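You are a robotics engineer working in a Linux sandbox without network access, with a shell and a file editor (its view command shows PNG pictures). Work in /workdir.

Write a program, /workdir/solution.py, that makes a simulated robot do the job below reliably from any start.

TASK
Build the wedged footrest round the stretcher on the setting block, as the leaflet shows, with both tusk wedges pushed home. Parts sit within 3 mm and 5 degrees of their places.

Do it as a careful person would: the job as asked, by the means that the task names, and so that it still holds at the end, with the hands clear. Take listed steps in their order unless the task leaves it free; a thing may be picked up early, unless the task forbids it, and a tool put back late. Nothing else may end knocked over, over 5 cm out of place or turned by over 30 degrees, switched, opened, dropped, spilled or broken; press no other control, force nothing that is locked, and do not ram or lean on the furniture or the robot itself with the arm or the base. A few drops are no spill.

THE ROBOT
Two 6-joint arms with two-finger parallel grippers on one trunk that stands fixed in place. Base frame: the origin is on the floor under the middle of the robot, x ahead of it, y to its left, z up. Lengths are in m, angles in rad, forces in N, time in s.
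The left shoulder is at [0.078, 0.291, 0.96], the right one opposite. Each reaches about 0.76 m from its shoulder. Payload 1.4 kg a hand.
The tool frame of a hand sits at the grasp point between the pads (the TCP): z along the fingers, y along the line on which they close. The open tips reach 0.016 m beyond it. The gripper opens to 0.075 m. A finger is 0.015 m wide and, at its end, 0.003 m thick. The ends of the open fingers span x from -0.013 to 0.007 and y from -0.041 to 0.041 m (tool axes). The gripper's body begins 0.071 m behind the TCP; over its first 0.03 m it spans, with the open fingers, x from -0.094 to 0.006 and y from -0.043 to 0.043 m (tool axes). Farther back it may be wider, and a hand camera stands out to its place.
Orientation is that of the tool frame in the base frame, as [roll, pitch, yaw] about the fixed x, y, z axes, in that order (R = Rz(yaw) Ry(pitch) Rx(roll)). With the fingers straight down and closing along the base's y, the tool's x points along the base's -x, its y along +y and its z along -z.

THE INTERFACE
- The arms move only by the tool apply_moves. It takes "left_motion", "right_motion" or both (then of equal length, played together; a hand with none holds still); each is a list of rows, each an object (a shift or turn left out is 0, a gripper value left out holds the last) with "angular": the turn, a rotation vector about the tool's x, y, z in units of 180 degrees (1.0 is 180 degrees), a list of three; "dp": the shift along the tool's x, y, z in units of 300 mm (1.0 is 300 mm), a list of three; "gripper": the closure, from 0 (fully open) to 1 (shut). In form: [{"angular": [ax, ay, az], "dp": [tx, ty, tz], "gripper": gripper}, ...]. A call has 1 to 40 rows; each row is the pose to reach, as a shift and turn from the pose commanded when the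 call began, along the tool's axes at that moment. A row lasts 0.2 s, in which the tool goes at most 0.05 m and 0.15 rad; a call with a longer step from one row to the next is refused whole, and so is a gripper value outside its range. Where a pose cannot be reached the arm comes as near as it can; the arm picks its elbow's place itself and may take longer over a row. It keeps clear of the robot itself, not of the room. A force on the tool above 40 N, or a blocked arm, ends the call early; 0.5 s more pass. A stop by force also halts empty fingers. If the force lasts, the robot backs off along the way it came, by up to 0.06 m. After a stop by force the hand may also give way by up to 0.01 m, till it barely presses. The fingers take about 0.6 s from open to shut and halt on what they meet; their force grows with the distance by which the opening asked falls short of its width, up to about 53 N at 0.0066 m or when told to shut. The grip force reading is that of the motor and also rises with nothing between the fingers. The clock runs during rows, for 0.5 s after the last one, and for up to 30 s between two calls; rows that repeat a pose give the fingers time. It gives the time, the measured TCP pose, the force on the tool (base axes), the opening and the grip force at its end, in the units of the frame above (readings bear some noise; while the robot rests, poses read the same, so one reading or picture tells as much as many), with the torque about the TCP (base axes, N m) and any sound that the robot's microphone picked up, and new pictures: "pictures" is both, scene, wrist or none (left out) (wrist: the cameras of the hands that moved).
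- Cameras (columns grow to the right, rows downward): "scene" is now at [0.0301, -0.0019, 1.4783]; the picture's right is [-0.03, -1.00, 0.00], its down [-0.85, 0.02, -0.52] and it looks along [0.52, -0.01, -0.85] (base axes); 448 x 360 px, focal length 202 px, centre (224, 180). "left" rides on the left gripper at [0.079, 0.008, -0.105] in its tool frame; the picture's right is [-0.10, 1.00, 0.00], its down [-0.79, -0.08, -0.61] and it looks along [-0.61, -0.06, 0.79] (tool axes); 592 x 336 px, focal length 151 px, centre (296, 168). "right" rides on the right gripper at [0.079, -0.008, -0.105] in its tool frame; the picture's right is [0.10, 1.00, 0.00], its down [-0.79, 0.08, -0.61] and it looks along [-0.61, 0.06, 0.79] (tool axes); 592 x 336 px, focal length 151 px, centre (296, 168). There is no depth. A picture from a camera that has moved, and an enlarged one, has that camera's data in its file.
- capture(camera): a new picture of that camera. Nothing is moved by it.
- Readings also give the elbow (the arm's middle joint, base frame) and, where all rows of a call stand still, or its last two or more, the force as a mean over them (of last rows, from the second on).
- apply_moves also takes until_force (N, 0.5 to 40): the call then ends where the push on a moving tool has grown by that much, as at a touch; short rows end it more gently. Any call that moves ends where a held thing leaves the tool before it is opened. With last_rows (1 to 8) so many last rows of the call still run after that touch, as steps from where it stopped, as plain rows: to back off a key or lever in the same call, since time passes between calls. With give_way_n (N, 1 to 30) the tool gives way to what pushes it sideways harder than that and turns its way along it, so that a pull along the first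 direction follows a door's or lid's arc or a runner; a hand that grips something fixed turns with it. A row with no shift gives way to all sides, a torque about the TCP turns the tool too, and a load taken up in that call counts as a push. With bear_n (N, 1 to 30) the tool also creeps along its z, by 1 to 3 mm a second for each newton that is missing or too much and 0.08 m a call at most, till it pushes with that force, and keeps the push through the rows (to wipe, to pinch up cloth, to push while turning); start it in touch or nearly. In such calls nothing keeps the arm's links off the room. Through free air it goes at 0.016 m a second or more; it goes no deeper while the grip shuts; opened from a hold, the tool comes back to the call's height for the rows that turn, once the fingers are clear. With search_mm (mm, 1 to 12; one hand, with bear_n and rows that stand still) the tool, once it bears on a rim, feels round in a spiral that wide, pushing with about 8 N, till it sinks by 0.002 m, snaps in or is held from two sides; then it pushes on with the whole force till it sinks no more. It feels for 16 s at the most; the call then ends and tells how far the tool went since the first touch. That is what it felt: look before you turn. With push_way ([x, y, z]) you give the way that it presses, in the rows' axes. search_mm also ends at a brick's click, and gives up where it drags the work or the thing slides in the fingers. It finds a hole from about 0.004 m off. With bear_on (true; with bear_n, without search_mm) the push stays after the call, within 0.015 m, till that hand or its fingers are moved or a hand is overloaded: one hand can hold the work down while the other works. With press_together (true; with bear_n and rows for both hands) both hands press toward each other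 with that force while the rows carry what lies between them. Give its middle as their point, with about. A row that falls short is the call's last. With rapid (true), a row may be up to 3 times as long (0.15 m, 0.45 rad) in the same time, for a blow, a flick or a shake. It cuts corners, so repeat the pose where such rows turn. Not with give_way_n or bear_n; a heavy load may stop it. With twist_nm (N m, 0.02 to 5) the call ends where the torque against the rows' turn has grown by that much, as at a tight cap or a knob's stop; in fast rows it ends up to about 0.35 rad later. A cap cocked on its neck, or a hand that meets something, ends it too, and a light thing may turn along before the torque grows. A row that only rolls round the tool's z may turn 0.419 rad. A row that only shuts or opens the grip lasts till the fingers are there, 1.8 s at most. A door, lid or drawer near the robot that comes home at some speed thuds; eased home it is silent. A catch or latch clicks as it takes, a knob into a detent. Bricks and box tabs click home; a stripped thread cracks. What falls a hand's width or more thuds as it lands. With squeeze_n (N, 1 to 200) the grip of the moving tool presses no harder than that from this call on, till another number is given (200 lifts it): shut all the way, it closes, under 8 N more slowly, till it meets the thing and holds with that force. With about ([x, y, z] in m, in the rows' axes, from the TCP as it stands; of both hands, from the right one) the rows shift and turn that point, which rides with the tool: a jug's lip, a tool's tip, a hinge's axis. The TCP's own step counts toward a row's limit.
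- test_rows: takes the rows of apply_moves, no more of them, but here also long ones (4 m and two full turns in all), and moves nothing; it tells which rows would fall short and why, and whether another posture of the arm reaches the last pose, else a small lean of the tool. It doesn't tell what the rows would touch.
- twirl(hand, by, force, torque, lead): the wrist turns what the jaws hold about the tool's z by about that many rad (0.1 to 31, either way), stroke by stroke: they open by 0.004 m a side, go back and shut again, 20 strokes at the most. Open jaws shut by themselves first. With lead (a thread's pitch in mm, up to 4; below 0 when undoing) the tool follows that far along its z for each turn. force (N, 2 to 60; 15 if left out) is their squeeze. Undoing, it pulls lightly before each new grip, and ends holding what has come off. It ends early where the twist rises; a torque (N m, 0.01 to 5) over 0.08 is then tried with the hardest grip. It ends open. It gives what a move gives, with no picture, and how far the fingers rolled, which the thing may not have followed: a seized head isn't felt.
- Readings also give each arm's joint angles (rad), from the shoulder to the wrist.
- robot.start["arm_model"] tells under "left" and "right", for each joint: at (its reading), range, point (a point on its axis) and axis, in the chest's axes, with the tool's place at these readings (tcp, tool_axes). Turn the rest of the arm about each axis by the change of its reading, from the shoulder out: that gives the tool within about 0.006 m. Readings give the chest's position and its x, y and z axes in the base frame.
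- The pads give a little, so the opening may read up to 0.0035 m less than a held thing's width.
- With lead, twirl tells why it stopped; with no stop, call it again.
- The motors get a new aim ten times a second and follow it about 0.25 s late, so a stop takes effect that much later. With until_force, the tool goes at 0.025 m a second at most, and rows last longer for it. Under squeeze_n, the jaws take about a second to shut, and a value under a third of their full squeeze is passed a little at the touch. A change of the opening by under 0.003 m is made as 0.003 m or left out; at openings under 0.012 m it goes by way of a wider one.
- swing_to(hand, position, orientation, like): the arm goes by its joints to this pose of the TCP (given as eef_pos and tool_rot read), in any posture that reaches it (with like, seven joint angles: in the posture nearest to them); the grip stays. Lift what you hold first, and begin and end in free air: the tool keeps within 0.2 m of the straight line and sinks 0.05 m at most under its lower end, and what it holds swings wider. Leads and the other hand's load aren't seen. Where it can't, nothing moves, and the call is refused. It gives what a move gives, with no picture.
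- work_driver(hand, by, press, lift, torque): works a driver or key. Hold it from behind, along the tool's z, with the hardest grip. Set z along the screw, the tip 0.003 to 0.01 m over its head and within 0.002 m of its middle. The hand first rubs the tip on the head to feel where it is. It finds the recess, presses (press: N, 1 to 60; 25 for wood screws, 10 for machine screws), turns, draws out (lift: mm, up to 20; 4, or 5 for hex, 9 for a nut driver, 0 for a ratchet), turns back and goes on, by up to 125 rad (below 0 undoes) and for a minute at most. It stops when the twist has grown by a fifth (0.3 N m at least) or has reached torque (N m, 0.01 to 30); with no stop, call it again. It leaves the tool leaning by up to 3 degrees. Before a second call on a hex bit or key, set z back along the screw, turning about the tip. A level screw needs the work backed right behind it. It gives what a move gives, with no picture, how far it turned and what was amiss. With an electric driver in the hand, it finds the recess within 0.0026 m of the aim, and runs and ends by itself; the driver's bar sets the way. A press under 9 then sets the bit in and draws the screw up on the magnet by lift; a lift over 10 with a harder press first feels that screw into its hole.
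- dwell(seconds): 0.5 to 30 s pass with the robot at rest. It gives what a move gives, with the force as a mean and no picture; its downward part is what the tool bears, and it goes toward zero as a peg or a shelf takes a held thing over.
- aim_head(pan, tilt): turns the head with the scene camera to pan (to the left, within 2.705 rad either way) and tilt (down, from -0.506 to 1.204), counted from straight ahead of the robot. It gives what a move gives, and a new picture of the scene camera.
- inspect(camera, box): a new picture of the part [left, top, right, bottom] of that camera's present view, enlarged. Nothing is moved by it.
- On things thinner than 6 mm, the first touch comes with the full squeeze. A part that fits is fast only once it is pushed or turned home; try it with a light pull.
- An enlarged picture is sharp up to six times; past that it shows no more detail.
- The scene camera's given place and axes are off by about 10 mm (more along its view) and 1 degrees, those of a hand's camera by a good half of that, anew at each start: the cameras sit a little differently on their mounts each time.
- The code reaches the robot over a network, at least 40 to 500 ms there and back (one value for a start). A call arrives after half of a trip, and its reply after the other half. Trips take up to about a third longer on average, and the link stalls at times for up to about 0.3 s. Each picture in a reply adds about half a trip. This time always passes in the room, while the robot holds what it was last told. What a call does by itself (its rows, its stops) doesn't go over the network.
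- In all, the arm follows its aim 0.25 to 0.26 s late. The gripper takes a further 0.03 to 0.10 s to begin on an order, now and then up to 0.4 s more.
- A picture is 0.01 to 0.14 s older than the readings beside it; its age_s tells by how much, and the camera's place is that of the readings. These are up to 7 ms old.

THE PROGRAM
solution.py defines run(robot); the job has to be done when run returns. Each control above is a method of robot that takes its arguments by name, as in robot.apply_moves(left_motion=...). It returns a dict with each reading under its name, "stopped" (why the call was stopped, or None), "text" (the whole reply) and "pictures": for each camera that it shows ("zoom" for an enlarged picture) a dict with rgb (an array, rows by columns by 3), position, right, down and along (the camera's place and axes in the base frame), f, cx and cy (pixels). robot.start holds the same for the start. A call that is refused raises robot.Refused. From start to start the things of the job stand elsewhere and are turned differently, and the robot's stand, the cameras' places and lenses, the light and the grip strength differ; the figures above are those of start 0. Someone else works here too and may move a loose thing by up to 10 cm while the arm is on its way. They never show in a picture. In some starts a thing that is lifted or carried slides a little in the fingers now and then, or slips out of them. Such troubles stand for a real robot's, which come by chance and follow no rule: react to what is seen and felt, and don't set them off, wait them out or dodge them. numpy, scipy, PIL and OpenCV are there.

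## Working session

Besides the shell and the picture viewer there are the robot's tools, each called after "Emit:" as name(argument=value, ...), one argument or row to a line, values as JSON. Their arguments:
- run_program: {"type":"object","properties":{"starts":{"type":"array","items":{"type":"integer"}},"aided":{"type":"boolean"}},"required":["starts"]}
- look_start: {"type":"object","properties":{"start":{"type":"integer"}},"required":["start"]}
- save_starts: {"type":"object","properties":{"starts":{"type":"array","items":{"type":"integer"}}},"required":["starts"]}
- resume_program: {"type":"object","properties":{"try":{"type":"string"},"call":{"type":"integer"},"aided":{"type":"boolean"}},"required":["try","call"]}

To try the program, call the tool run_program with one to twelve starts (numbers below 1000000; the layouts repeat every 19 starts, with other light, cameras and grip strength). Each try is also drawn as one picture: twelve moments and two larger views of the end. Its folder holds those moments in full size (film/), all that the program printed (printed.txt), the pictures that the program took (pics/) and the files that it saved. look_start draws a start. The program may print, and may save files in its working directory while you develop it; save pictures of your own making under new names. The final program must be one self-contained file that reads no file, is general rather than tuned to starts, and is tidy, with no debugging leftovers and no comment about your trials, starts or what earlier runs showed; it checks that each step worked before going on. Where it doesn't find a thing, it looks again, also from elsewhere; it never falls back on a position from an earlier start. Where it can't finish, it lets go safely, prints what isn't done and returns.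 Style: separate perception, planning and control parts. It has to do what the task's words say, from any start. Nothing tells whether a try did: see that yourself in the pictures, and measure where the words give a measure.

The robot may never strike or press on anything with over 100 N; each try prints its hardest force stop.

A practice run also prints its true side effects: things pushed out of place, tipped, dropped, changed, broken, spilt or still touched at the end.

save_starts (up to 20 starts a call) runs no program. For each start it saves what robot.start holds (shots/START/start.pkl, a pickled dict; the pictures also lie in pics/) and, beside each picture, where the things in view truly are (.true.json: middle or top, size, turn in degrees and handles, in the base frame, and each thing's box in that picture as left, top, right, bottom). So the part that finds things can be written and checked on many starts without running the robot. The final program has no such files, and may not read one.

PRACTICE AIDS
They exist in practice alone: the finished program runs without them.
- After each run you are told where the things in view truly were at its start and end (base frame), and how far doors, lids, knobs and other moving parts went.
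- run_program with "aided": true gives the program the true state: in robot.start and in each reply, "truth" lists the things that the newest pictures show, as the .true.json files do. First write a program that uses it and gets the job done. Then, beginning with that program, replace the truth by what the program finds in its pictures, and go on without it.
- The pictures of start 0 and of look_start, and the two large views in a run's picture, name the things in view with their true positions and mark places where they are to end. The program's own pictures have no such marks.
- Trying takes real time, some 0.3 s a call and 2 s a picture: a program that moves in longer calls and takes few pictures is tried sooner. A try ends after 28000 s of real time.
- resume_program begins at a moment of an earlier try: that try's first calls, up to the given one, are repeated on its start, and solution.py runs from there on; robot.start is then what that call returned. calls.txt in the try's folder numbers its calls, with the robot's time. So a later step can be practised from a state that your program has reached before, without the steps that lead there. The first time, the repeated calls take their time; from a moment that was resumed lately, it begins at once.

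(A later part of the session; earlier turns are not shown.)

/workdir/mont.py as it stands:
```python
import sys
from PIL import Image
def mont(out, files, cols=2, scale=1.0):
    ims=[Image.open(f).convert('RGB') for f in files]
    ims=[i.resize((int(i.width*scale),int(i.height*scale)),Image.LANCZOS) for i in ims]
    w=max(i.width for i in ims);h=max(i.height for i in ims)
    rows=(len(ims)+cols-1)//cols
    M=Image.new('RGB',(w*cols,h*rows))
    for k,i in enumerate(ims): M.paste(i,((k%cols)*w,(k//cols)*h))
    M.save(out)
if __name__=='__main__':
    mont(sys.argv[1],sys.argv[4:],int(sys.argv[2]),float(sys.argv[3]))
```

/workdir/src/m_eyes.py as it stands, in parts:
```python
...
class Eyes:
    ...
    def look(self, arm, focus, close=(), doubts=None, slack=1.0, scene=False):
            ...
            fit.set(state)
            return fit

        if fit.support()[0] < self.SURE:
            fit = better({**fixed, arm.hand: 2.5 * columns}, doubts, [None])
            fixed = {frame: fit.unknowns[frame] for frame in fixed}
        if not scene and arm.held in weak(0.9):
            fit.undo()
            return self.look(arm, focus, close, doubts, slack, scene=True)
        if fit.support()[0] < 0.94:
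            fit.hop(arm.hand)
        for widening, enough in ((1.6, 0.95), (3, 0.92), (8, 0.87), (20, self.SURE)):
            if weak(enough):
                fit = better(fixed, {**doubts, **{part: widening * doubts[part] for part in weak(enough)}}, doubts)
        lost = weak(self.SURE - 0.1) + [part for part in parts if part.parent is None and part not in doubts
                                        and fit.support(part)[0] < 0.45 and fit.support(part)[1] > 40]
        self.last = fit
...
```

```bash
cd /workdir; sed -i 's/doubts, slack, scene=True)/doubts, slack=slack, scene=True)/' src/m_eyes.py; grep -E '^\[(21[0-9]|22[0-4])\]' runs/031_start128/dbg.txt | cut -c1-210; grep -n -E 'plan|>> |Trouble|SHIFT|FITTED' runs/031_start136/dbg.txt | sed -n 8,60p | cut -c1-170
```

```text
[210]   move r err[-0.   0.1 -2.5  0.2  0.2 -0.1] lag[ 0.4 -0.1  2.  -0.1 -0.2 -0. ]
[211]   move r err[ 0.5  1.   3.8 -0.2 -0.3 -0. ] lag[ 0.1 -0.7 -0.3  0.  -0.   0. ]
[212]   move r err[ 1.4  0.2  2.8  0.  -0.4  0.2] lag[-0.7 -0.8 -2.  -0.   0.2 -0.1]
[213]   move r err[-0.2 -0.1 -3.7  0.2 -0.1  0.1] lag[-0.6 -0.8  0.2 -0.1  0.3 -0.1]
[214]   move r err[-0.5  1.4  5.  -0.  -0.4  0.1] lag[-0.3 -1.6 -2.8 -0.1  0.5 -0.2]
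[215]   move r err[-1.  -0.5 -4.1  0.1  0.7 -0.2] lag[ 0.  -1.5 -2.8 -0.1  0.3 -0.1]
[216]   move r err[-2.1 -0.7  5.5  0.4  0.7 -0.2] lag[ 0.6 -1.3 -2.8 -0.2  0.1 -0.1]
[217]   move r err[-0.3  0.4  0.  -0.   0.2  0.1] lag[0. 0. 0. 0. 0. 0.]
[218] opening 0.0191 [0.019]
[219]   move r err[-1.   0.5 -0.9  0.  -0.   0.2] lag[ 0.6 -0.3  0.5 -0.   0.  -0.1]
[220]   move r err[-0.4  0.5 -3.6 -0.1  0.7 -0. ] lag[ 0.9 -0.6  2.7  0.1 -0.4 -0.1]
[222] look r hand[-3.1 -0.  -2.  -0.   0.1  0.1] str:1.00/182 peg:0.94/57 leg:0.95/518 rai:1.00/181 tre:0.98/32 leg:0.97/230 rai:0.97/253 tre:1.00/7 peg:1.00/11 wed:0.88/14 wed:1.00/54 | str[ 2.2 -0.1  0.   0. 
[222] FITTED rail 0 1 [-0.1 -0.4  0.4] 0.3 662s 
[222] plan rail [456.  23. 756.] ('right', array([-65.,   0.,   8.]), 'tilt', 40, 'yaw', 96, 91, 'lean', 0, 1, 'drop', 0) (1.2s)
[224] look r hand[0. 0. 0. 0. 0. 0.] str:0.81/81 peg:0.29/134 rai:0.85/74 tre:0.80/65 leg:0.44/163 rai:0.54/57 tre:0.42/36 peg:0.12/11 peg:0.57/13 peg:0.38/18 |  LOST ['peg holder'] (6.2s)
[224] >> take_stock
[224] >> retire left
[224] >> retire right
67:[82] >> thread_leg left 
68:[82] >> stand left  stretcher
85:[102] plan leg [ 570. -428.  800.] ('right', array([ 0.,  3., 46.]), 'tilt', 20, 'yaw', 11, 2, 'lean', 0, 1, 'drop', 0) (0.0s)
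97:[114] >> thread_leg right 
98:[114] >> stand right  stretcher
112:[131] >> close_legs 
133:[157] FITTED leg 1 0 [ 0.5 -0.1 -0.2] 0.1 573s 
134:[157] plan wedge [ 424. -196.  777.] ('right', array([ 5.,  0., 36.]), 'tilt', 9, 'yaw', -79, -88, 'lean', 0, 1, 'drop', 0) (1.1s)
147:[174] >> sink right  33  
157:[185] >> drive right   
165:[196] FITTED wedge 1 0 [0.  0.1 0. ] 0.4 635s [[391, 24, 777, -82.0, 0], [552, -268, 805, -90.0, 0]]
166:[196] >> shift wedge 
177:[208] >> deliver 
180:[212] >> sink right  13  
194:Trouble: there is no way to bring a wedge to its place
195:[229] >> take_stock
196:[229] >> retire left
197:[229] >> retire right
201:[240] >> shift wedge 
212:[252] >> deliver 
215:[256] >> sink right  13  
228:[272] plan wedge [385.  30. 777.] ('left', array([11., -0., 28.]), 'tilt', 61, 'yaw', -79, -88, 'lean', 0, 1, 'drop', 0) (49.3s)
241:[289] >> sink left  33  
251:[300] >> drive left   
270:[331] >> press  left 
281:[345] >> drive left   
288:[354] FITTED wedge -1 0 [-0.   0.8 -1.5] 0.6 885s [[551, -36, 805, 90.0, 0], [552, -271, 805, -90.0, 0]]
289:[354] >> shift rail 
290:[354] >> shift rail 
301:[366] >> deliver 
302:[366] >> stand right 
314:[378] plan rail [ 662. -502.  756.] ('right', array([26., -0.,  7.]), 'tilt', 50, 'yaw', -47, 92, 'lean', 6, 1, 'drop', 0) (70.3s)
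328:[393] >> sink right  32  
345:[410] >> sink right  16  
424:Trouble: the rail does not go into its seat
425:[493] >> take_stock
426:[493] >> retire left
427:[493] >> retire right
431:[496] >> deliver 
432:[496] >> stand right 
440:[513] >> seek rail
451:[531] >> shift rail 
452:[531] >> shift rail 
453:[531] plan rail [ 396. -434.  756.] ('right', array([-4.,  0.,  9.]), 'tilt', 30, 'yaw', 61, 92, 'lean', 9, 1, 'drop', 0) (26.9s)
465:[544] >> sink right  32  
471:[550] >> sink right  16  
494:[574] FITTED rail 0 1 [0.  0.1 0.5] 0.4 1488s 
495:[574] plan rail [ 660. -502.  756.] ('right', array([ 5., -0.,  8.]), 'tilt', 40, 'yaw', -43, 92, 'lean', 0, 1, 'drop', 0) (0.1s)
508:[589] >> retire left
509:[589] >> retire right
513:[592] >> deliver 
514:[592] >> stand right 
```

```bash
cd /workdir; sed -n 314,430p runs/031_start136/dbg.txt | cut -c1-190 | awk 'NR<48 || !/   move/'; python3 dev/tr.py 031_start136 rail 388 495 | cut -c1-170; python3 mont.py v/a.png 2 1.0 runs/031_start128/ov_0224.jpg runs/031_start128/ov_0222.jpg
```

```text
[378] plan rail [ 662. -502.  756.] ('right', array([26., -0.,  7.]), 'tilt', 50, 'yaw', -47, 92, 'lean', 6, 1, 'drop', 0) (70.3s)
[380] look r hand[-0.   0.1 -0.5  0.   0.   0. ] rai:1.00/76 |   (0.8s)
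[381]   move r err[ 2.3 -0.6  4.5  0.3 -0.4  0. ] lag[-1.4  0.3 -2.7 -0.2  0.2 -0. ]
[382] look r hand[ 0.1  0.   0.4  0.  -0.   0. ] rai:1.00/73 |   (1.2s)
[383]   move r err[ 1.4  0.   2.9  0.  -0.3 -0.2] lag[-2.2  0.3 -4.5 -0.2  0.4  0.1]
[384]   move r err[ 1.2 -0.3  1.5 -0.1 -0.4 -0.2] lag[-2.9  0.5 -5.4 -0.2  0.6  0.2]
[385]   move r err[-1.5  0.7 -3.1 -0.2  0.5  0.4] lag[-2.   0.1 -3.5 -0.   0.3 -0. ]
[386]   move r err[-1.1 -0.6 -2.3 -0.1  0.3 -0.1] lag[-1.4  0.4 -2.2  0.1  0.1  0. ]
[387] opening 0 [0.0112]
[388]   move r err[-1.3  0.5 -6.9  0.1  0.7  0.1] lag[ 0.8 -0.3  4.1 -0.1 -0.4 -0. ]
[389]   move r err[ 1.5  0.1 -2.  -0.   0.   0.1] lag[-0.1 -0.3  5.4 -0.1 -0.5 -0.1]
[390] look r hand[0. 0. 0. 0. 0. 0.] rai:1.00/7 |   (0.6s)
[392] look r hand[-6.2 -4.4 -6.8  0.3  1.5  0.1] str:0.25/12 peg:0.93/63 leg:0.73/239 tre:0.69/23 leg:0.47/15 rai:1.00/7 peg:0.69/8 peg:0.62/9 peg:1.00/11 peg:0.52/11 | str[-1.6 -0.2  0.   0
[393]   move r err[-5.4 -2.  -9.7 -0.5  2.4 -0. ] lag[ 3.2  1.2  5.8  0.3 -1.4  0. ]
[393] >> sink right  32  
[394]   move r err[ 3.3  2.   2.7  0.3 -1.  -0. ] lag[ 1.2 -0.   4.2  0.1 -0.8  0. ]
[395]   move r err[ 1.3 -0.6  1.5 -0.  -0.5 -0. ] lag[ 0.5  0.3  3.3  0.1 -0.5  0. ]
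[396]   move r err[ 0.5  1.2  0.8  0.  -0.2  0.1] lag[ 0.2 -0.3  2.8  0.  -0.4 -0. ]
[397]   move r err[ 1.5 -2.   1.7 -0.1 -0.3 -0.2] lag[-0.7  0.8  1.8  0.1 -0.2  0.1]
[398]   move r err[-0.4 -0.2  1.8 -0.2 -0.  -0. ] lag[-0.5  0.9  0.7  0.2 -0.2  0.1]
[400] look r hand[-0.   1.   0.6  0.2  0.  -0. ] str:1.00/172 peg:0.91/91 leg:0.97/368 tre:0.86/25 leg:0.95/176 rai:1.00/134 peg:0.69/8 peg:0.82/10 peg:0.72/12 peg:0.74/12 wed:1.00/19 wed:1.
[401]   move r err[ 0.4  2.4 -0.5  0.4 -0.1  0.1] lag[-0.8 -0.5  1.   0.  -0.2  0. ]
[402]   move r err[ 1.5  1.6  7.6  0.  -0.8  0.2] lag[-1.7 -1.5 -3.6 -0.   0.3 -0.1]
[403]   move r err[ 0.4 -1.5 -0.1  0.1  0.1 -0. ] lag[-1.9 -0.5 -3.5 -0.1  0.3 -0.1]
[404]   move r err[-0.1  0.3 -0.5 -0.1 -0.  -0. ] lag[-1.9 -0.7 -3.2 -0.   0.3 -0.1]
[405]   move r err[ 1.   0.  10.5  0.4 -1.  -0.2] lag[-2.2 -0.7 -3.2 -0.2  0.6 -0. ]
[406]   move r err[ 2.3  0.3 13.8  0.6 -0.8  0.1] lag[-2.9 -0.8 -3.2 -0.3  0.8 -0. ]
[407]   move r err[-0.6 -1.   0.4 -0.   0.5  0.1] lag[-2.5 -0.2 -3.5 -0.3  0.5 -0.1]
[408]   move r err[-0.5  0.1  0.6  0.   0.1  0.1] lag[-2.2 -0.3 -3.8 -0.3  0.5 -0.2]
[409]   move r err[ 1.4  0.7  9.7  0.1 -0.9 -0.1] lag[-2.7 -0.5 -3.8 -0.4  0.7 -0.1]
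[410]   move r err[ 3.9 -1.6  7.   0.3 -1.2 -0.2] lag[-3.8 -0.1 -3.8 -0.5  1.1 -0.1]
[410] >> sink right  16  
[411]   move r err[-0.9  2.   4.2  0.1  0.4  0.1] lag[-3.3 -1.3 -6.3 -0.5  0.8 -0.1]
[412]   move r err[-0.6  0.5  3.9  0.3  0.1 -0.1] lag[-2.9 -1.6 -8.7 -0.7  0.8 -0. ]
[413]   move r err[ 0.  -0.1  3.8  0.3  0.1 -0. ] lag[-3.  -1.5 -9.3 -0.9  0.8 -0. ]
[414]   move r err[-0.3  1.2  3.4  0.3  0.1 -0. ] lag[-2.8 -2.2 -9.1 -1.1  0.7 -0. ]
[415]   move r err[-0.2  0.5  3.8  0.3  0.  -0.1] lag[-2.7 -2.5 -9.3 -1.2  0.7  0. ]
[417] look r hand[-0.7 -0.3 -0.4  0.   0.1  0. ] str:1.00/158 peg:0.86/35 leg:0.96/392 tre:1.00/18 leg:0.95/146 rai:1.00/130 peg:1.00/4 peg:1.00/3 wed:1.00/19 wed:0.65/49 | str[0.2 1.7 0.  0
[418]   move r err[-0.7 -1.5  2.1 -0.2  0.1 -0.1] lag[-2.3 -1.7 -8.2 -0.9  0.6  0.1]
[419]   move r err[-0.5 -0.8  2.6 -0.1  0.3 -0.1] lag[-2.  -1.2 -8.5 -0.8  0.5  0.1]
[420]   move r err[-0.7  0.3  3.3 -0.1 -0.2 -0.1] lag[-1.6 -1.4 -9.  -0.8  0.6  0.2]
[421]   move r err[-0.2 -0.5  2.8 -0.1  0.1 -0. ] lag[-1.4 -1.1 -8.7 -0.7  0.5  0.2]
[422]   move r err[ 0.1 -0.6  3.1 -0.   0.  -0. ] lag[-1.5 -0.7 -8.9 -0.7  0.5  0.2]
[423]   move r err[-1.1  0.7 13.1  0.1  0.3  0.1] lag[-1.2 -0.9 -7.  -0.7  0.4  0.2]
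[424]   move r err[-1.7  0.8 15.9  0.3  0.3 -0. ] lag[-0.7 -1.1 -7.  -0.8  0.3  0.2]
[425]   move r err[0.7 1.  1.2 0.3 0.6 0.1] lag[-1.1 -1.7 -7.7 -0.9 -0.1  0.1]
[426]   move r err[-0.5  0.9  0.5  0.2  0.3 -0.1] lag[-0.8 -2.3 -7.3 -1.1 -0.2  0.2]
[434] look r hand[-0.7 -0.7 -0.4 -0.1  0.1 -0. ] str:1.00/158 peg:1.00/34 leg:0.94/389 tre:0.94/15 leg:0.96/146 rai:0.97/129 peg:1.00/5 wed:1.00/19 wed:1.00/56 | str[0.4 1.6 0.  0.  0.  0.3]
[449] look r hand[-0.7 -0.6 -0.8 -0.1  0.  -0. ] str:1.00/158 peg:1.00/34 leg:0.94/388 tre:0.75/8 leg:0.98/138 rai:0.96/129 tre:0.00/2 peg:1.00/5 wed:1.00/19 wed:0.83/53 |   (1.4s)
[470] look r hand[-0.6 -0.8 -1.2 -0.2  0.  -0. ] str:1.00/158 peg:1.00/34 leg:0.91/395 tre:0.78/6 leg:0.98/142 rai:1.00/130 tre:0.57/5 peg:1.00/5 wed:1.00/18 wed:1.00/58 | str[0.1 1.5 0.  0.
[486] look r hand[-1.3 -0.2 -1.6 -0.1  0.1  0. ] str:1.00/157 peg:1.00/34 leg:0.94/369 tre:1.00/3 leg:0.93/147 rai:0.96/131 tre:0.33/3 peg:1.00/5 wed:1.00/18 wed:0.73/52 |   (3.1s)
Trouble: the rail does not go into its seat
[493] >> take_stock
[493] >> retire left
[493] >> retire right
[494] opening 0 [0.0112]
390 est [359.2  98.5  98.8] yaw 133.0 tilt 0.4 [-0.2  0.3] | true (array([357., 101.,  98.]), 131.0, 0) [0.551, -0.153, 0.799] -90.0 elbow 1.13 F [0.2, -0.7, -1.7]
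392 est [  7.5  42.9 106. ] yaw -87.9 tilt 5.5 [-0.3 -5.5] | true (array([ 2., 36., 97.]), -89.0, 4) [0.551, -0.153, 0.799] -90.0 elbow 0.4 F [-4.2, 0.9, -1.3]
400 est [-5.1 48.6 89.6] yaw -87.6 tilt 7.6 [-0.6 -7.6] | true (array([-5., 48., 89.]), -89.0, 7) [0.551, -0.153, 0.799] -90.0 elbow 0.61 F [-6.3, -0.1, -0.8]
417 est [ 2.4 50.9 68.1] yaw -88.3 tilt 6.2 [-0.2 -6.2] | true (array([ 2., 51., 67.]), -89.0, 6) [0.551, -0.151, 0.799] -90.0 elbow 0.58 F [4.9, -1.1, 1.9]
434 est [ 2.2 51.2 65.4] yaw -88.2 tilt 6.0 [ 0.2 -6. ] | true (array([ 3., 51., 65.]), -89.0, 5) [0.551, -0.149, 0.799] -89.0 elbow 0.54 F [2.3, -0.8, 0.8]
449 est [ 1.9 51.1 64.2] yaw -88.0 tilt 5.5 [ 0.  -5.5] | true (array([ 2., 51., 64.]), -89.0, 4) [0.551, -0.149, 0.799] -89.0 elbow 0.44 F [-2.6, 1.7, -0.9]
470 est [ 1.5 50.8 63.6] yaw -87.8 tilt 5.6 [-0.1 -5.5] | true (array([ 3., 50., 64.]), -89.0, 4) [0.551, -0.147, 0.799] -89.0 elbow 0.41 F [-1.8, 0.1, -0.1]
486 est [ 1.2 50.4 63.8] yaw -87.8 tilt 5.6 [-0.2 -5.6] | true (array([ 2., 50., 63.]), -89.0, 4) [0.551, -0.146, 0.8] -89.0 elbow 0.35 F [-2.0, -0.3, -2.1]
```

View /workdir/v/a.png

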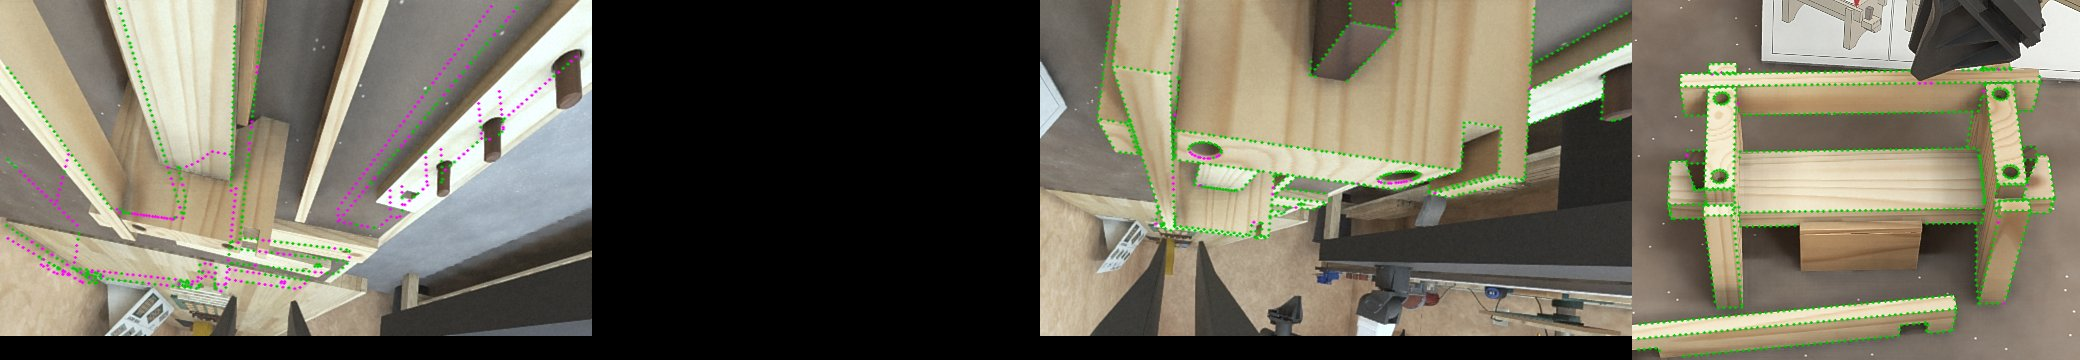

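```bash
cd /workdir; grep ' look ' runs/031_start128/dbg.txt | tail -n 12 | sed -E 's/(str|peg|leg|rai|tre|wed):([01]\.[0-9]+)\/([0-9]+)/\1\2/g' | cut -c1-230; python3 dev/tr.py 031_start128 rail 185 230 all | cut -c1-160 | tail -n 12
```

```text
[183] look l hand[ 0.2 -0.2 -0.2  0.1  0.  -0.1] str0.98 peg0.99 leg0.95 rai0.97 tre1.00 leg0.97 peg1.00 peg1.00 peg1.00 wed1.00 wed1.00 |   (4.1s)
[186] look r hand[ 0.4 -0.4  0.9  0.2 -0.   0. ] str0.91 leg0.98 rai1.00 wed1.00 |   (1.1s)
[188] look r hand[-0.8  0.2  0.3  0.   0.  -0. ] str0.90 leg1.00 rai1.00 wed1.00 |   (1.2s)
[195] look r hand[-0.3  0.1  0.3  0.1 -0.   0.1] str0.92 leg0.94 rai1.00 wed1.00 |   (1.4s)
[197] look r hand[-3.  -0.4 -2.2 -0.1  0.3  0.1] str1.00 peg0.92 leg0.93 rai0.91 tre0.97 leg0.79 rai0.99 tre0.82 peg0.80 peg1.00 peg1.00 wed1.00 | peg[1.5 0.  0.  0.  0.  0.4]  (5.1s)
[203] look r hand[ 1.   1.1  3.2  0.  -0.6 -0. ] str1.00 peg1.00 leg0.94 rai1.00 tre0.82 leg0.97 rai0.99 tre1.00 wed1.00 wed1.00 | str[-0.4 -1.5  0.   0.   0.  -0.3]  (9.5s)
[209] look r hand[-1.6  0.2 -1.   0.  -0.   0.1] str1.00 peg0.96 leg0.96 rai1.00 leg0.96 rai0.99 wed1.00 wed1.00 |   (2.0s)
[222] look r hand[-3.1 -0.  -2.  -0.   0.1  0.1] str1.00 peg0.94 leg0.95 rai1.00 tre0.98 leg0.97 rai0.97 tre1.00 peg1.00 wed0.88 wed1.00 | str[ 2.2 -0.1  0.   0.   0.  -0.1] rai[1.9 0.2 0.  0.  0.  0.1]  (2.5s)
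[224] look r hand[0. 0. 0. 0. 0. 0.] str0.81 peg0.29 rai0.85 tre0.80 leg0.44 rai0.54 tre0.42 peg0.12 peg0.57 peg0.38 |  LOST ['peg holder'] (6.2s)
[238] look r hand[ 0.9 -0.2  0.5  0.1 -0.  -0.2] str1.00 leg0.98 rai1.00 tre1.00 leg0.96 rai0.94 tre0.98 wed1.00 |   (0.8s)
[242] look r hand[ 1.3 -0.1  0.3  0.  -0.  -0.1] str0.94 peg0.99 rai1.00 tre0.99 leg0.97 rai0.93 tre1.00 peg1.00 peg1.00 peg1.00 peg1.00 |   (1.0s)
[244] look r hand[ 0.5 -0.2  0.2 -0.  -0.1 -0. ] peg1.00 leg1.00 rai0.98 tre0.98 leg1.00 tre1.00 peg0.67 peg1.00 peg1.00 |   (0.9s)
195 est [-60.6 -97.4 -43. ] yaw 96.0 tilt 0.0 [0. 0.] | true (array([-62., -97., -43.]), 95.0, 0) [0.551, -0.05, 0.799] -90.0 elbow 2.28 F [0.3, 0.2, -3.4]
195 est [342.8 -44.1  98. ] yaw 1.7 tilt 0.5 [-0.1  0.5] | true (array([340., -42.,  98.]), 1.0, 0) [0.551, -0.05, 0.799] -90.0 elbow 2.28 F [0.3, 0.2, -3.4]
197 est [-60.4 -97.1 -43. ] yaw 95.9 tilt 0.0 [0. 0.] | true (array([-62., -97., -43.]), 95.0, 0) [0.551, -0.05, 0.799] -90.0 elbow 0.5 F [-7.2, -0.4, 0.1]
197 est [  8.3  40.2 106.8] yaw 91.1 tilt 3.8 [-0.5 -3.8] | true (array([  7.,  40., 106.]), 90.0, 4) [0.551, -0.05, 0.799] -90.0 elbow 0.5 F [-7.2, -0.4, 0.1]
203 est [-61.4 -96.8 -43. ] yaw 96.0 tilt 0.0 [0. 0.] | true (array([-62., -97., -43.]), 95.0, 0) [0.551, -0.05, 0.799] -90.0 elbow 0.59 F [-6.8, -0.4, -1.8]
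203 est [-1.9 47.5 83.6] yaw 91.4 tilt 4.8 [ 0.7 -4.7] | true (array([-3., 47., 83.]), 90.0, 5) [0.551, -0.05, 0.799] -90.0 elbow 0.59 F [-6.8, -0.4, -1.8]
209 est [-61.6 -96.8 -43. ] yaw 96.1 tilt 0.0 [0. 0.] | true (array([-62., -97., -43.]), 95.0, 0) [0.551, -0.05, 0.799] -90.0 elbow 0.52 F [-2.2, 0.4, -0.4]
209 est [-0. 50. 64.] yaw 91.3 tilt 3.9 [-0.1 -3.9] | true (array([ 0., 50., 63.]), 90.0, 4) [0.551, -0.05, 0.799] -90.0 elbow 0.52 F [-2.2, 0.4, -0.4]
222 est [-61.8 -97.2 -43. ] yaw 96.1 tilt 0.0 [0. 0.] | true (array([-62., -97., -43.]), 95.0, 0) [0.551, -0.05, 0.799] -90.0 elbow 0.38 F [1.8, 0.8, -0.1]
222 est [-0.1 52.1 45.4] yaw 91.0 tilt 0.3 [ 0.1 -0.3] | true (array([ 0., 52., 45.]), 90.0, 0) [0.551, -0.05, 0.799] -90.0 elbow 0.38 F [1.8, 0.8, -0.1]
224 est [-61.8 -97.2 -43. ] yaw 96.1 tilt 0.0 [0. 0.] | true (array([-62., -97., -43.]), 95.0, 0) [0.551, -0.05, 0.799] -90.0 elbow 1.36 F [-0.4, 0.1, 0.4]
224 est [-0.1 52.1 45.4] yaw 91.0 tilt 0.3 [ 0.1 -0.3] | true (array([ 0., 52., 45.]), 90.0, 0) [0.551, -0.05, 0.799] -90.0 elbow 1.36 F [-0.4, 0.1, 0.4]
```

```bash
cd /workdir; wc -l src/*.py; cat src/r_skill.py
```

```text
    98 src/a_math.py
    98 src/b_shape.py
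    24 src/c_hand.py
   116 src/c_parts.py
    37 src/c_parts0.py
   358 src/d_fit.py
   209 src/e_survey.py
    89 src/k_kin.py
   241 src/l_arm.py
   281 src/m_eyes.py
   427 src/p_plan.py
   442 src/r_skill.py
   187 src/s_job.py
  2607 total


# ======================================================================================
# Control: taking, carrying and seating parts
# ======================================================================================

class Skills:
    PECKS = np.array([(0, 0), (0, 0), (0, 0.9), (0, -0.9), (0.9, 0), (-0.9, 0), (0, 0), (1.2, 1.5), (-1.2, -1.5)]) * MM
    FREE_LAG = np.r_[np.array([4, 5, 7]) * MM, np.full(3, 1 * DEG)]

    def __init__(self, rig, bench, eyes, planner):
        self.rig, self.bench, self.eyes, self.planner = rig, bench, eyes, planner

    def go(self, arm, tool, opening=None):
        route = self.planner.route(arm, tool, max(arm.opening, opening or 0))
        self.rig.travel({arm: route}, opening)

    def go_over(self, arm, tool, height, opening=None, top=TRAVEL_HEIGHT):
        """To the upper end of the way that leads down to the tool pose. The other hand makes room if it can."""
        other = self.rig.other(arm)
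        if other.held is None:
            self.park(other)
        self.go(arm, self.planner.climb(arm, tool, [height * Z], top)[-1], opening)

    @staticmethod
    def resting_pose(arm):
        reading = pose((0.15, arm.sign * 0.55, 1.0), hand_turn(arm.sign * 60 * DEG, 0))
        return arm.frames(arm.chain.solve(reading)[0])[6]

    def is_parked(self, arm):
        return np.linalg.norm(difference(self.resting_pose(arm), arm.hand.world)[:3]) < 0.05

    def park(self, arm):
        if not self.is_parked(arm):
            self.go(arm, self.resting_pose(arm))

    def orient(self, arm):
        """Learn roughly how the arm's readings are off, by looking straight down on the parts."""
        for across, yaw, tilt in ((0.28, -70, -15), (0.2, 0, 0)):
            self.go(arm, pose((0.33, arm.sign * across, 0.95), hand_turn(arm.sign * yaw * DEG, tilt * DEG)))
            self.eyes.look(arm, corners_of(*self.bench.parts))
        self.park(arm)

    def visit(self, arm, tool, task):
        """Do a task with the arm's camera at this lookout."""
        self.go(arm, tool, FULL_OPENING)
        self.eyes.look(arm, corners_of(*(part for part in self.bench.parts if part.world[2, 3] > 0)))
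        result = task(arm)
        self.park(arm)
        return result

    def seek(self, part):
        """Find a part that may have been moved or may have fallen.

        The likeliest spot on the maps is looked at closely from two sides. If the part isn't there, a hand's camera
        adds a map of what the scene camera doesn't see.
        """
        bench, eyes, table = self.bench, self.eyes, self.bench.table
        known = [thing for thing in bench.things() if not any(thing.rides_on(other) for other in bench.parts if other.doubted)]
        things, maps = known + bench.with_riders(part), [table]
        part.attach(None)
        hints = [(part.kind.proper, home.world) for home in bench.homes(part)]
        if part not in bench.missing():
            hints += [(part.kind, shifted(part.local, free_fall(apply(part.local, part.shape.skin), known)))]
        part.become(part.kind.proper)
        part.local = NOWHERE
        hidden = self.planner.lookouts(table.points(TABLE)[table.covered(bench.parts, TABLE)][::23], 4)
        for lookout in itertools.chain([None], hidden):
            if lookout:
                maps.append(self.visit(*lookout, eyes.map_table))
            if part.kind not in IN_HOLDER:
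                find_parts(maps, [part], things)
            guesses = [(part.kind, part.local), *hints, *guesses_for(maps, part.kind, known)]
            if contest(maps[-1].tiles, part, guesses, things)[0] > 0:
                spot, middle, part.local = corners_of(part), part.local[:3, 3], NOWHERE
                near = [guess for guess in guesses if np.linalg.norm(guess[1][:3, 3] - middle) < 50 * MM]

                def close_view(arm):
                    return eyes.kept(eyes.view_of(arm, spot, 15))

                views = [close_view(None), self.visit(*next(self.planner.lookouts(spot, 1)), close_view)]
                merit, share = contest(views, part, near, things)
                if merit > 40 and share > Eyes.SURE:
                    bench.enter(part)
                    return
            part.become(part.kind.proper)
            part.local = NOWHERE
        raise Trouble(f"a {part.name} is not to be seen")

    def see(self, arm, focus, close=(), **options):
        lost = self.eyes.look(arm, focus, close, **options)
        if lost is None:
            raise Trouble(f"the {arm.side} camera does not show what it should")
        for part in lost:
            part.doubted = True
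        if lost:
            raise Trouble(f"the {lost[0].name} is not where it was")

    def follow(self, arm, corners):
        """Along the corners: slowly while near things, faster on the last stretch."""
        arm.lag = np.zeros(6)
        for corner in corners[:-1]:
            self.rig.move({arm: corner}, 6 * MM)
        self.rig.move({arm: corners[-1]}, 20 * MM)

    def settle(self, arm, tool, tolerance, shake=1.0):
        """To the tool pose through free air, and again till the hand is on the upright line through it."""
        for attempt in range(5):
            self.rig.move({arm: tool}, 5 * MM, shake=shake)
            arm.lag = np.clip(arm.lag, -self.FREE_LAG, self.FREE_LAG)
            error = arm.hand.world[:3, 3] - tool[:3, 3]
            if arm.miss(tool) < tolerance and abs(error[2]) < 2.5 * MM:
                break
            if np.linalg.norm(error) > (12 if attempt else 25) * MM:
                raise Trouble(f"something is in the way of the {arm.side} hand")

    def grasp(self, move):
        """Find the part from above, go down to it and shut the fingers on it."""
        arm, part, kind = move.arm, move.part, move.part.kind
        base, planned = part.parent or part, part.world

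        def tool(height=0):
            return shifted(part.world @ move.take, (height - 1.5 * MM * (kind is not kind.proper)) * Z)

        def look(doubt, close=()):
            self.see(arm, corners_of(base, part), close, doubts={base: doubt, part: doubt})
            if np.abs(corners_of(part) - apply(planned, kind.shape.box_corners())).max() > 12 * MM:
                raise Trouble(f"the {kind.name} has been moved")

        self.go_over(arm, tool(), 30 * MM, kind.opening)
        look(3)
        above = corners_of(part)[:, 2].max() - apply(tool(), 16 * MM * Z)[2]
        self.rig.move({arm: tool(above + 12 * MM)}, 15 * MM)
        look(1, [corners_of(part)] * (base is not part))
        self.settle(arm, tool(above + 6 * MM), 2 * MM, shake=0)
        for tolerance in np.array([1.5, 2.5, 3, 3]) * MM:
            self.rig.move({arm: tool()}, 5 * MM, shake=0.8)
            if max(arm.miss(tool()), abs(arm.hand.world[2, 3] - tool()[2, 3])) < tolerance:
                break
        if arm.hand.world[2, 3] > tool(4 * MM)[2, 3]:
            raise Trouble(f"the fingers do not get down to the {kind.name}")
        self.shut(arm, part, part.kind)

    def shut(self, arm, part, kind):
        """Shut the fingers on the part, which rides in the hand from then on, flat between the pads."""
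        self.rig.set_opening([arm], 0)
        if not -4.5 * MM < arm.opening - kind.width < 2 * MM:
            raise Trouble(f"the fingers missed the {kind.name}")
        part.become(kind)
        arm.origin = Frame(part.local, parent=part.parent) if isinstance(part.parent, Part) else Frame(part.world)
        part.attach(arm.hand)
        across = part.local[:3, :3] @ kind.across
        if kind is PEG:
            across = unit(Y - part.local[:3, 2] * part.local[1, 2])
        local = turned_about(part.local, np.zeros(3), np.cross(across, Y) * np.sign(across[1]))
        part.local, part.tumbled = shifted(local, -apply(local, kind.holds[0])[1] * Y), kind is not kind.proper
        arm.held = part

    def pick(self, move):
        arm, part = move.arm, move.part
        self.grasp(move)
        hanging = arm.hand.world[2, 3] - corners_of(part)[:, 2].min()
        top = max(TRAVEL_HEIGHT, TABLE + 0.095 + hanging)
        self.follow(arm, self.planner.climb(arm, arm.hand.world, move.way_out, top)[1:])
        self.see(arm, corners_of(part))

    def stand_up(self, move, meeting, grip):
        """Lift a fallen part and pass it to the other hand, which takes it the usual way and puts it down upright."""
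        giver, taker, part = move.arm, self.rig.other(move.arm), move.part

        def tool(back):
            return part.world @ inverse(part.kind.axes) @ grip @ pose(-back * Z)

        self.pick(move)
        self.go(giver, meeting @ inverse(move.take) @ inverse(part.local))
        self.see(giver, corners_of(part))
        self.go(taker, tool(BACK_OFF), part.kind.proper.opening)
        for back in (BACK_OFF, 35 * MM):
            self.settle(taker, tool(back), 2 * MM, shake=0)
            self.see(taker, corners_of(part), doubts={part: 2}, slack=2, scene=True)
        self.settle(taker, tool(25 * MM), 1.5 * MM)
        self.settle(taker, tool(0), 1.5 * MM)
        self.shut(taker, part, part.kind.proper)
        giver.held = None
        self.rig.set_opening([giver], giver.opening + 10 * MM)
        self.rig.move({giver: giver.hand.world @ pose(-BACK_OFF * Z)}, 8 * MM)
        self.park(giver)
        self.see(taker, corners_of(part), doubts={part: 2})
        self.deliver(self.planner.plan_return(taker))

    def release(self, arms, parent=None):
        """Stop pushing, then open the fingers a little."""
        opening = max(arm.opening for arm in arms) + 8 * MM
        for arm in arms:
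            arm.held.attach(parent)
            arm.held, arm.lag = None, np.zeros(6)
        self.rig.move({arm: arm.hand.world for arm in arms}, 5 * MM, HELD)
        self.rig.set_opening(arms, opening)

    def withdraw(self, arm):
        self.follow(arm, self.planner.climb(arm, arm.hand.world, [30 * MM * Z])[1:])

    def stand(self, arm, place, anchor=None):
        """Bring the held part down on the table at the place, which may be given in an anchor's axes."""
        part = arm.held
        near = [part, anchor] if anchor else [part]

        def tool(height=0):
            return shifted((anchor.world @ place if anchor else place) @ inverse(part.local), height * Z)

        self.go_over(arm, tool(), 30 * MM, top=tool(0.09)[2, 3])
        self.see(arm, corners_of(*near))
        self.rig.move({arm: tool(16 * MM)}, 10 * MM)
        self.see(arm, corners_of(*near), scene=bool(anchor))
        self.settle(arm, tool(5 * MM), 1.2 * MM)
        for _ in range(4):
            self.rig.move({arm: tool(-2 * MM)}, 3 * MM, shake=0.8)
            if arm.hand.world[2, 3] < tool(1 * MM)[2, 3]:
                break

    def leave_on_table(self, arm):
        part = arm.held
        self.release([arm])
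        part.local = upright((*part.local[:2, 3], part.kind.lies_at), yaw_of(part.local))
        self.withdraw(arm)

    def deliver(self, move):
        if move.base:
            self.insert(move)
        else:
            self.stand(move.arm, move.goal)
            self.leave_on_table(move.arm)
            self.see(move.arm, corners_of(move.part), doubts={move.part: 3})

    def retire(self, arm):
        """Whatever went before: leave the arm parked, with nothing in its hand."""
        part = arm.held
        if part:
            self.rig.set_opening([arm], 0)
        if part and arm.opening < part.kind.width - 4.5 * MM:
            part.attach(None)
            arm.held, part.doubted = None, True
        elif part and self.bench.is_engaged(part):
            self.release([arm], self.bench.stretcher)
        elif part and corners_of(part)[:, 2].min() < TABLE + 7 * MM:
            self.leave_on_table(arm)
        elif not part and arm.opening > 3 * MM and not self.is_parked(arm):
            self.rig.set_opening([arm], min(arm.opening + 6 * MM, FULL_OPENING))
        if arm.held or arm.hand.world[2, 3] < TRAVEL_HEIGHT - 10 * MM:
            self.withdraw(arm)
        if arm.held:
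            self.deliver(self.planner.plan_return(arm))
        self.park(arm)

    def give_up(self, arm):
        """Leave the hand empty and clear. If all else fails, set what it holds on whatever is right below."""
        try:
            self.retire(arm)
        except Trouble:
            with contextlib.suppress(Trouble):
                if arm.held:
                    points = np.vstack([apply(thing.world, thing.shape.skin) for thing in (arm.held, arm.camera, *arm.grip_parts())])
                    below = [thing for thing in self.bench.things() if not thing.rides_on(arm.hand)]
                    self.rig.move({arm: shifted(arm.hand.world, free_fall(points, below))}, 4 * MM)
            with contextlib.suppress(Trouble):
                if arm.held:
                    arm.held.doubted = True
                    self.release([arm])
                self.withdraw(arm)
                self.park(arm)

    def leg_tool(self, arm, seat, out):
        """The tool pose with the held leg so far out from its seat."""
        return self.bench.stretcher.world @ shifted(seat, np.sign(seat[0, 3]) * out * X) @ inverse(arm.held.local)

    def leg_error(self, arm, seat):
        """How far the held leg is from its seat: outward, across and upward."""
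        error = apply(inverse(self.bench.stretcher.world), arm.held.world[:3, 3]) - seat[:3, 3]
        return error * (np.sign(seat[0, 3]), 1, 1)

    def slide(self, tools, squeeze=0, free=LEVEL):
        """Move legs that stand on the table, bearing on it lightly and toward the stretcher's middle."""
        middle = self.bench.stretcher.world[:3, 3]
        forces = {arm: -0.7 * Z + squeeze * unit((middle - arm.held.world[:3, 3]) * (1, 1, 0)) for arm in tools}
        for arm, tool in tools.items():
            if arm.hand.world[2, 3] > tool[2, 3] + 1 * MM:
                arm.lag[2] = max(arm.lag[2] - 1.5 * MM, -8 * MM)
        self.rig.move(tools, 3 * MM, free, forces, shake=1)

    def thread_leg(self, arm, seat):
        """Stand the held leg before the tenon and slide it over the tenon's end."""
        stretcher, leg = self.bench.stretcher, arm.held
        if leg is self.bench.occupant((LEG, np.sign(seat[0, 3]), 0)):
            if self.leg_error(arm, seat)[0] < 47 * MM:
                return
        else:
            self.stand(arm, shifted(seat, np.sign(seat[0, 3]) * LEG_RUN * X), stretcher)
        for _ in range(5):
            self.slide({arm: self.leg_tool(arm, seat, 56 * MM)})
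            self.see(arm, corners_of(leg, stretcher), slack=1.5, scene=True)
            for _ in range(5):
                _, across, up = self.leg_error(arm, seat)
                if abs(across) < 0.7 * MM and up < 1 * MM:
                    break
                self.slide({arm: self.leg_tool(arm, seat, 55 * MM)})
            if self.leg_error(arm, seat)[2] > 2.5 * MM:
                raise Trouble("something is under a leg")
            for out in (50, 45, 40):
                self.slide({arm: self.leg_tool(arm, seat, out * MM)})
            self.see(arm, corners_of(leg, stretcher), doubts={stretcher: 4}, slack=1.5, scene=True)
            if self.leg_error(arm, seat)[0] < 47 * MM:
                return
            arm.lag[:2] = 0
        raise Trouble("a leg does not go on its tenon")

    def close_legs(self, seats):
        """Both hands slide their legs up to the shoulders and leave the stretcher in the middle of its block."""
        stretcher, block = self.bench.stretcher, self.bench.block.world
        legs, ends = [arm.held for arm in seats], np.sign([seat[0, 3] for seat in seats.values()])
        axis, astray = block[:3, 0], np.zeros(2)

        def tools(out):
            drift = apply(inverse(block), stretcher.world[:3, 3])[0]
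            return {arm: shifted(self.leg_tool(arm, seat, out), -(drift + offset) * axis)
                    for (arm, seat), offset in zip(seats.items(), astray)}

        def measure():
            places = self.eyes.along_block(legs)
            astray[:] = places - [apply(inverse(block), leg.world[:3, 3])[0] for leg in legs]
            return places * ends - abs(place_of(LEG, 1)[0, 3])

        for out in np.array([28, 16, 7]) * MM:
            if any(self.leg_error(arm, seat)[0] > out for arm, seat in seats.items()):
                self.slide(tools(out))
        for arm in seats:
            self.see(arm, corners_of(arm.held, stretcher), doubts={stretcher: 4}, slack=1.5, scene=True)
        measure()
        self.slide(tools(3 * MM))
        for attempt in range(6):
            for _ in range(2):
                self.slide(tools(0), 2 + 0.5 * attempt)
                common = np.mean([arm.lag[:3] @ axis for arm in seats])
                for arm in seats:
                    arm.lag[:3] += (common - arm.lag[:3] @ axis) * axis
            outs = measure()
            if outs.sum() < 1.5 * MM and np.ptp(outs) < 1.8 * MM:
                break
        for arm in seats:
            self.see(arm, corners_of(arm.held, stretcher), doubts={stretcher: 4}, slack=2, scene=True)
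        self.release(list(seats), stretcher)
        for arm in seats:
            self.withdraw(arm)
            self.see(arm, corners_of(*legs), doubts={leg: 3 for leg in legs}, scene=True)

    def sink(self, arm, tool, gate, beside, look):
        """Lower the held part through the opening at the gate's height. If it lands on the rim, try anew."""
        for attempt, offset in enumerate(self.PECKS + beside):
            self.settle(arm, tool(gate + 4 * MM, beside), 0.9 * MM)
            if attempt % 2 == 0:
                look()
            if arm.miss(tool(gate + 4 * MM, offset)) > 0.9 * MM:
                self.settle(arm, tool(gate + 4 * MM, offset), 0.9 * MM)
            for depth, shake in ((8, 1), (12, 1.6)):
                self.rig.move({arm: tool(gate - depth * MM, offset)}, 2.5 * MM, 0.5 * LEVEL, shake=shake)
                if arm.hand.world[2, 3] < tool(gate - 4.5 * MM)[2, 3]:
                    return
        raise Trouble(f"the {arm.held.name} does not go into its seat")

    def drive(self, arm, seat, tool, look):
        """Bear down on the part in the seat, harder and harder, till it is home."""
        for force in (2.5, 3.7, 5, 6.5, 8.5, 11) if seat[0] is WEDGE else (3, 7, 12):
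            self.rig.move({arm: tool(0)}, 6 * MM, 0.5 * LEVEL, {arm: -force * Z}, shake=0.6)
            look(slack=1.5)
            if self.bench.height_in(seat) < 0.7 * MM:
                break

    def recentre(self, arm):
        """If the footrest has crept along its block, draw it back by the held part, which sits in it."""
        stretcher, axis = self.bench.stretcher, self.bench.block.world[:3, 0]
        astray = self.eyes.along_block([stretcher])[0]
        way = -np.sign(astray)
        tool = shifted(arm.hand.world, -astray * axis)
        for force in np.arange(1, 7, 0.3) if abs(astray) > 1.4 * MM else ():
            self.rig.move({arm: tool}, 5 * MM, HELD, {arm: way * force * axis}, shake=0.8)
            if way * self.eyes.along_block([stretcher])[0] > -0.7 * MM:
                break

    def insert(self, move):
        """Lower the held part into its seat, let go of it and see that it is down.

        A rail first straddles the legs beside their notches, which sets it right lengthwise.
        """
        arm, part, kind, base, place = move.arm, move.part, move.part.kind, move.base, move.place
        pivot = place[:3, 3] + (move.gates[0] + kind.shape.low[2]) * Z
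        lean = move.lean @ base.world[:3, :3]

        def tool(height, offset=(0, 0)):
            raised = turned_about(shifted(place, np.r_[offset, height]), pivot, lean)
            entry = self.bench.entry(move.seat, height) if move.seat else np.zeros(6)
            return base.world @ stepped(raised, entry) @ inverse(part.local)

        def look(**options):
            site = apply(base.world @ place, kind.shape.box_corners())
            close = [np.vstack([site, corners_of(part)])] * (kind in (WEDGE, PEG))
            self.see(arm, corners_of(part, *self.bench.with_riders(base)), close, **{"scene": True, **options})

        self.go_over(arm, shifted(tool(move.drop), move.aside), move.gates[0] - move.drop + 14 * MM)
        look(scene=False)
        self.rig.move({arm: shifted(tool(move.gates[0] + 12 * MM), move.aside)}, 6 * MM)
        for gate in move.gates:
            self.sink(arm, tool, gate, (0, 0 if gate == move.gates[-1] else -6 * MM), look)
        self.rig.move({arm: tool(move.drop or -4 * MM)}, 4 * MM, 0.5 * LEVEL, shake=1)
        if kind is WEDGE and move.seat and not move.drop:
            self.drive(arm, move.seat, tool, look)
        if kind in (RAIL, TREAD) and move.seat[2] < 0:
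            self.recentre(arm)
        self.release([arm], base)
        part.local = place
        self.withdraw(arm)
        look(doubts={part: 3, base: 2})

    def press(self, seat, arm, stance):
        """Push down with the shut fingertips on the part in the seat. The stance is the tool's pose on it."""
        part = self.bench.occupant(seat)

        def tool(height):
            return shifted(part.world @ stance, height * Z)

        def look(**options):
            self.see(arm, corners_of(part, *self.bench.fitted(LEG)), [corners_of(part)], doubts={part: 2}, **options)

        self.go_over(arm, tool(0), 30 * MM, 0)
        look()
        self.settle(arm, tool(22 * MM), 2 * MM, shake=0)
        look(scene=True)
        if self.bench.height_in(seat) > 1 * MM:
            self.settle(arm, tool(5 * MM), 1.2 * MM)
            self.rig.move({arm: tool(-5 * MM)}, 3 * MM, 0.5 * LEVEL, shake=1)
            self.drive(arm, seat, tool, look)
            self.rig.move({arm: tool(0)}, 8 * MM, HELD)
        self.withdraw(arm)
        look(scene=True)
```

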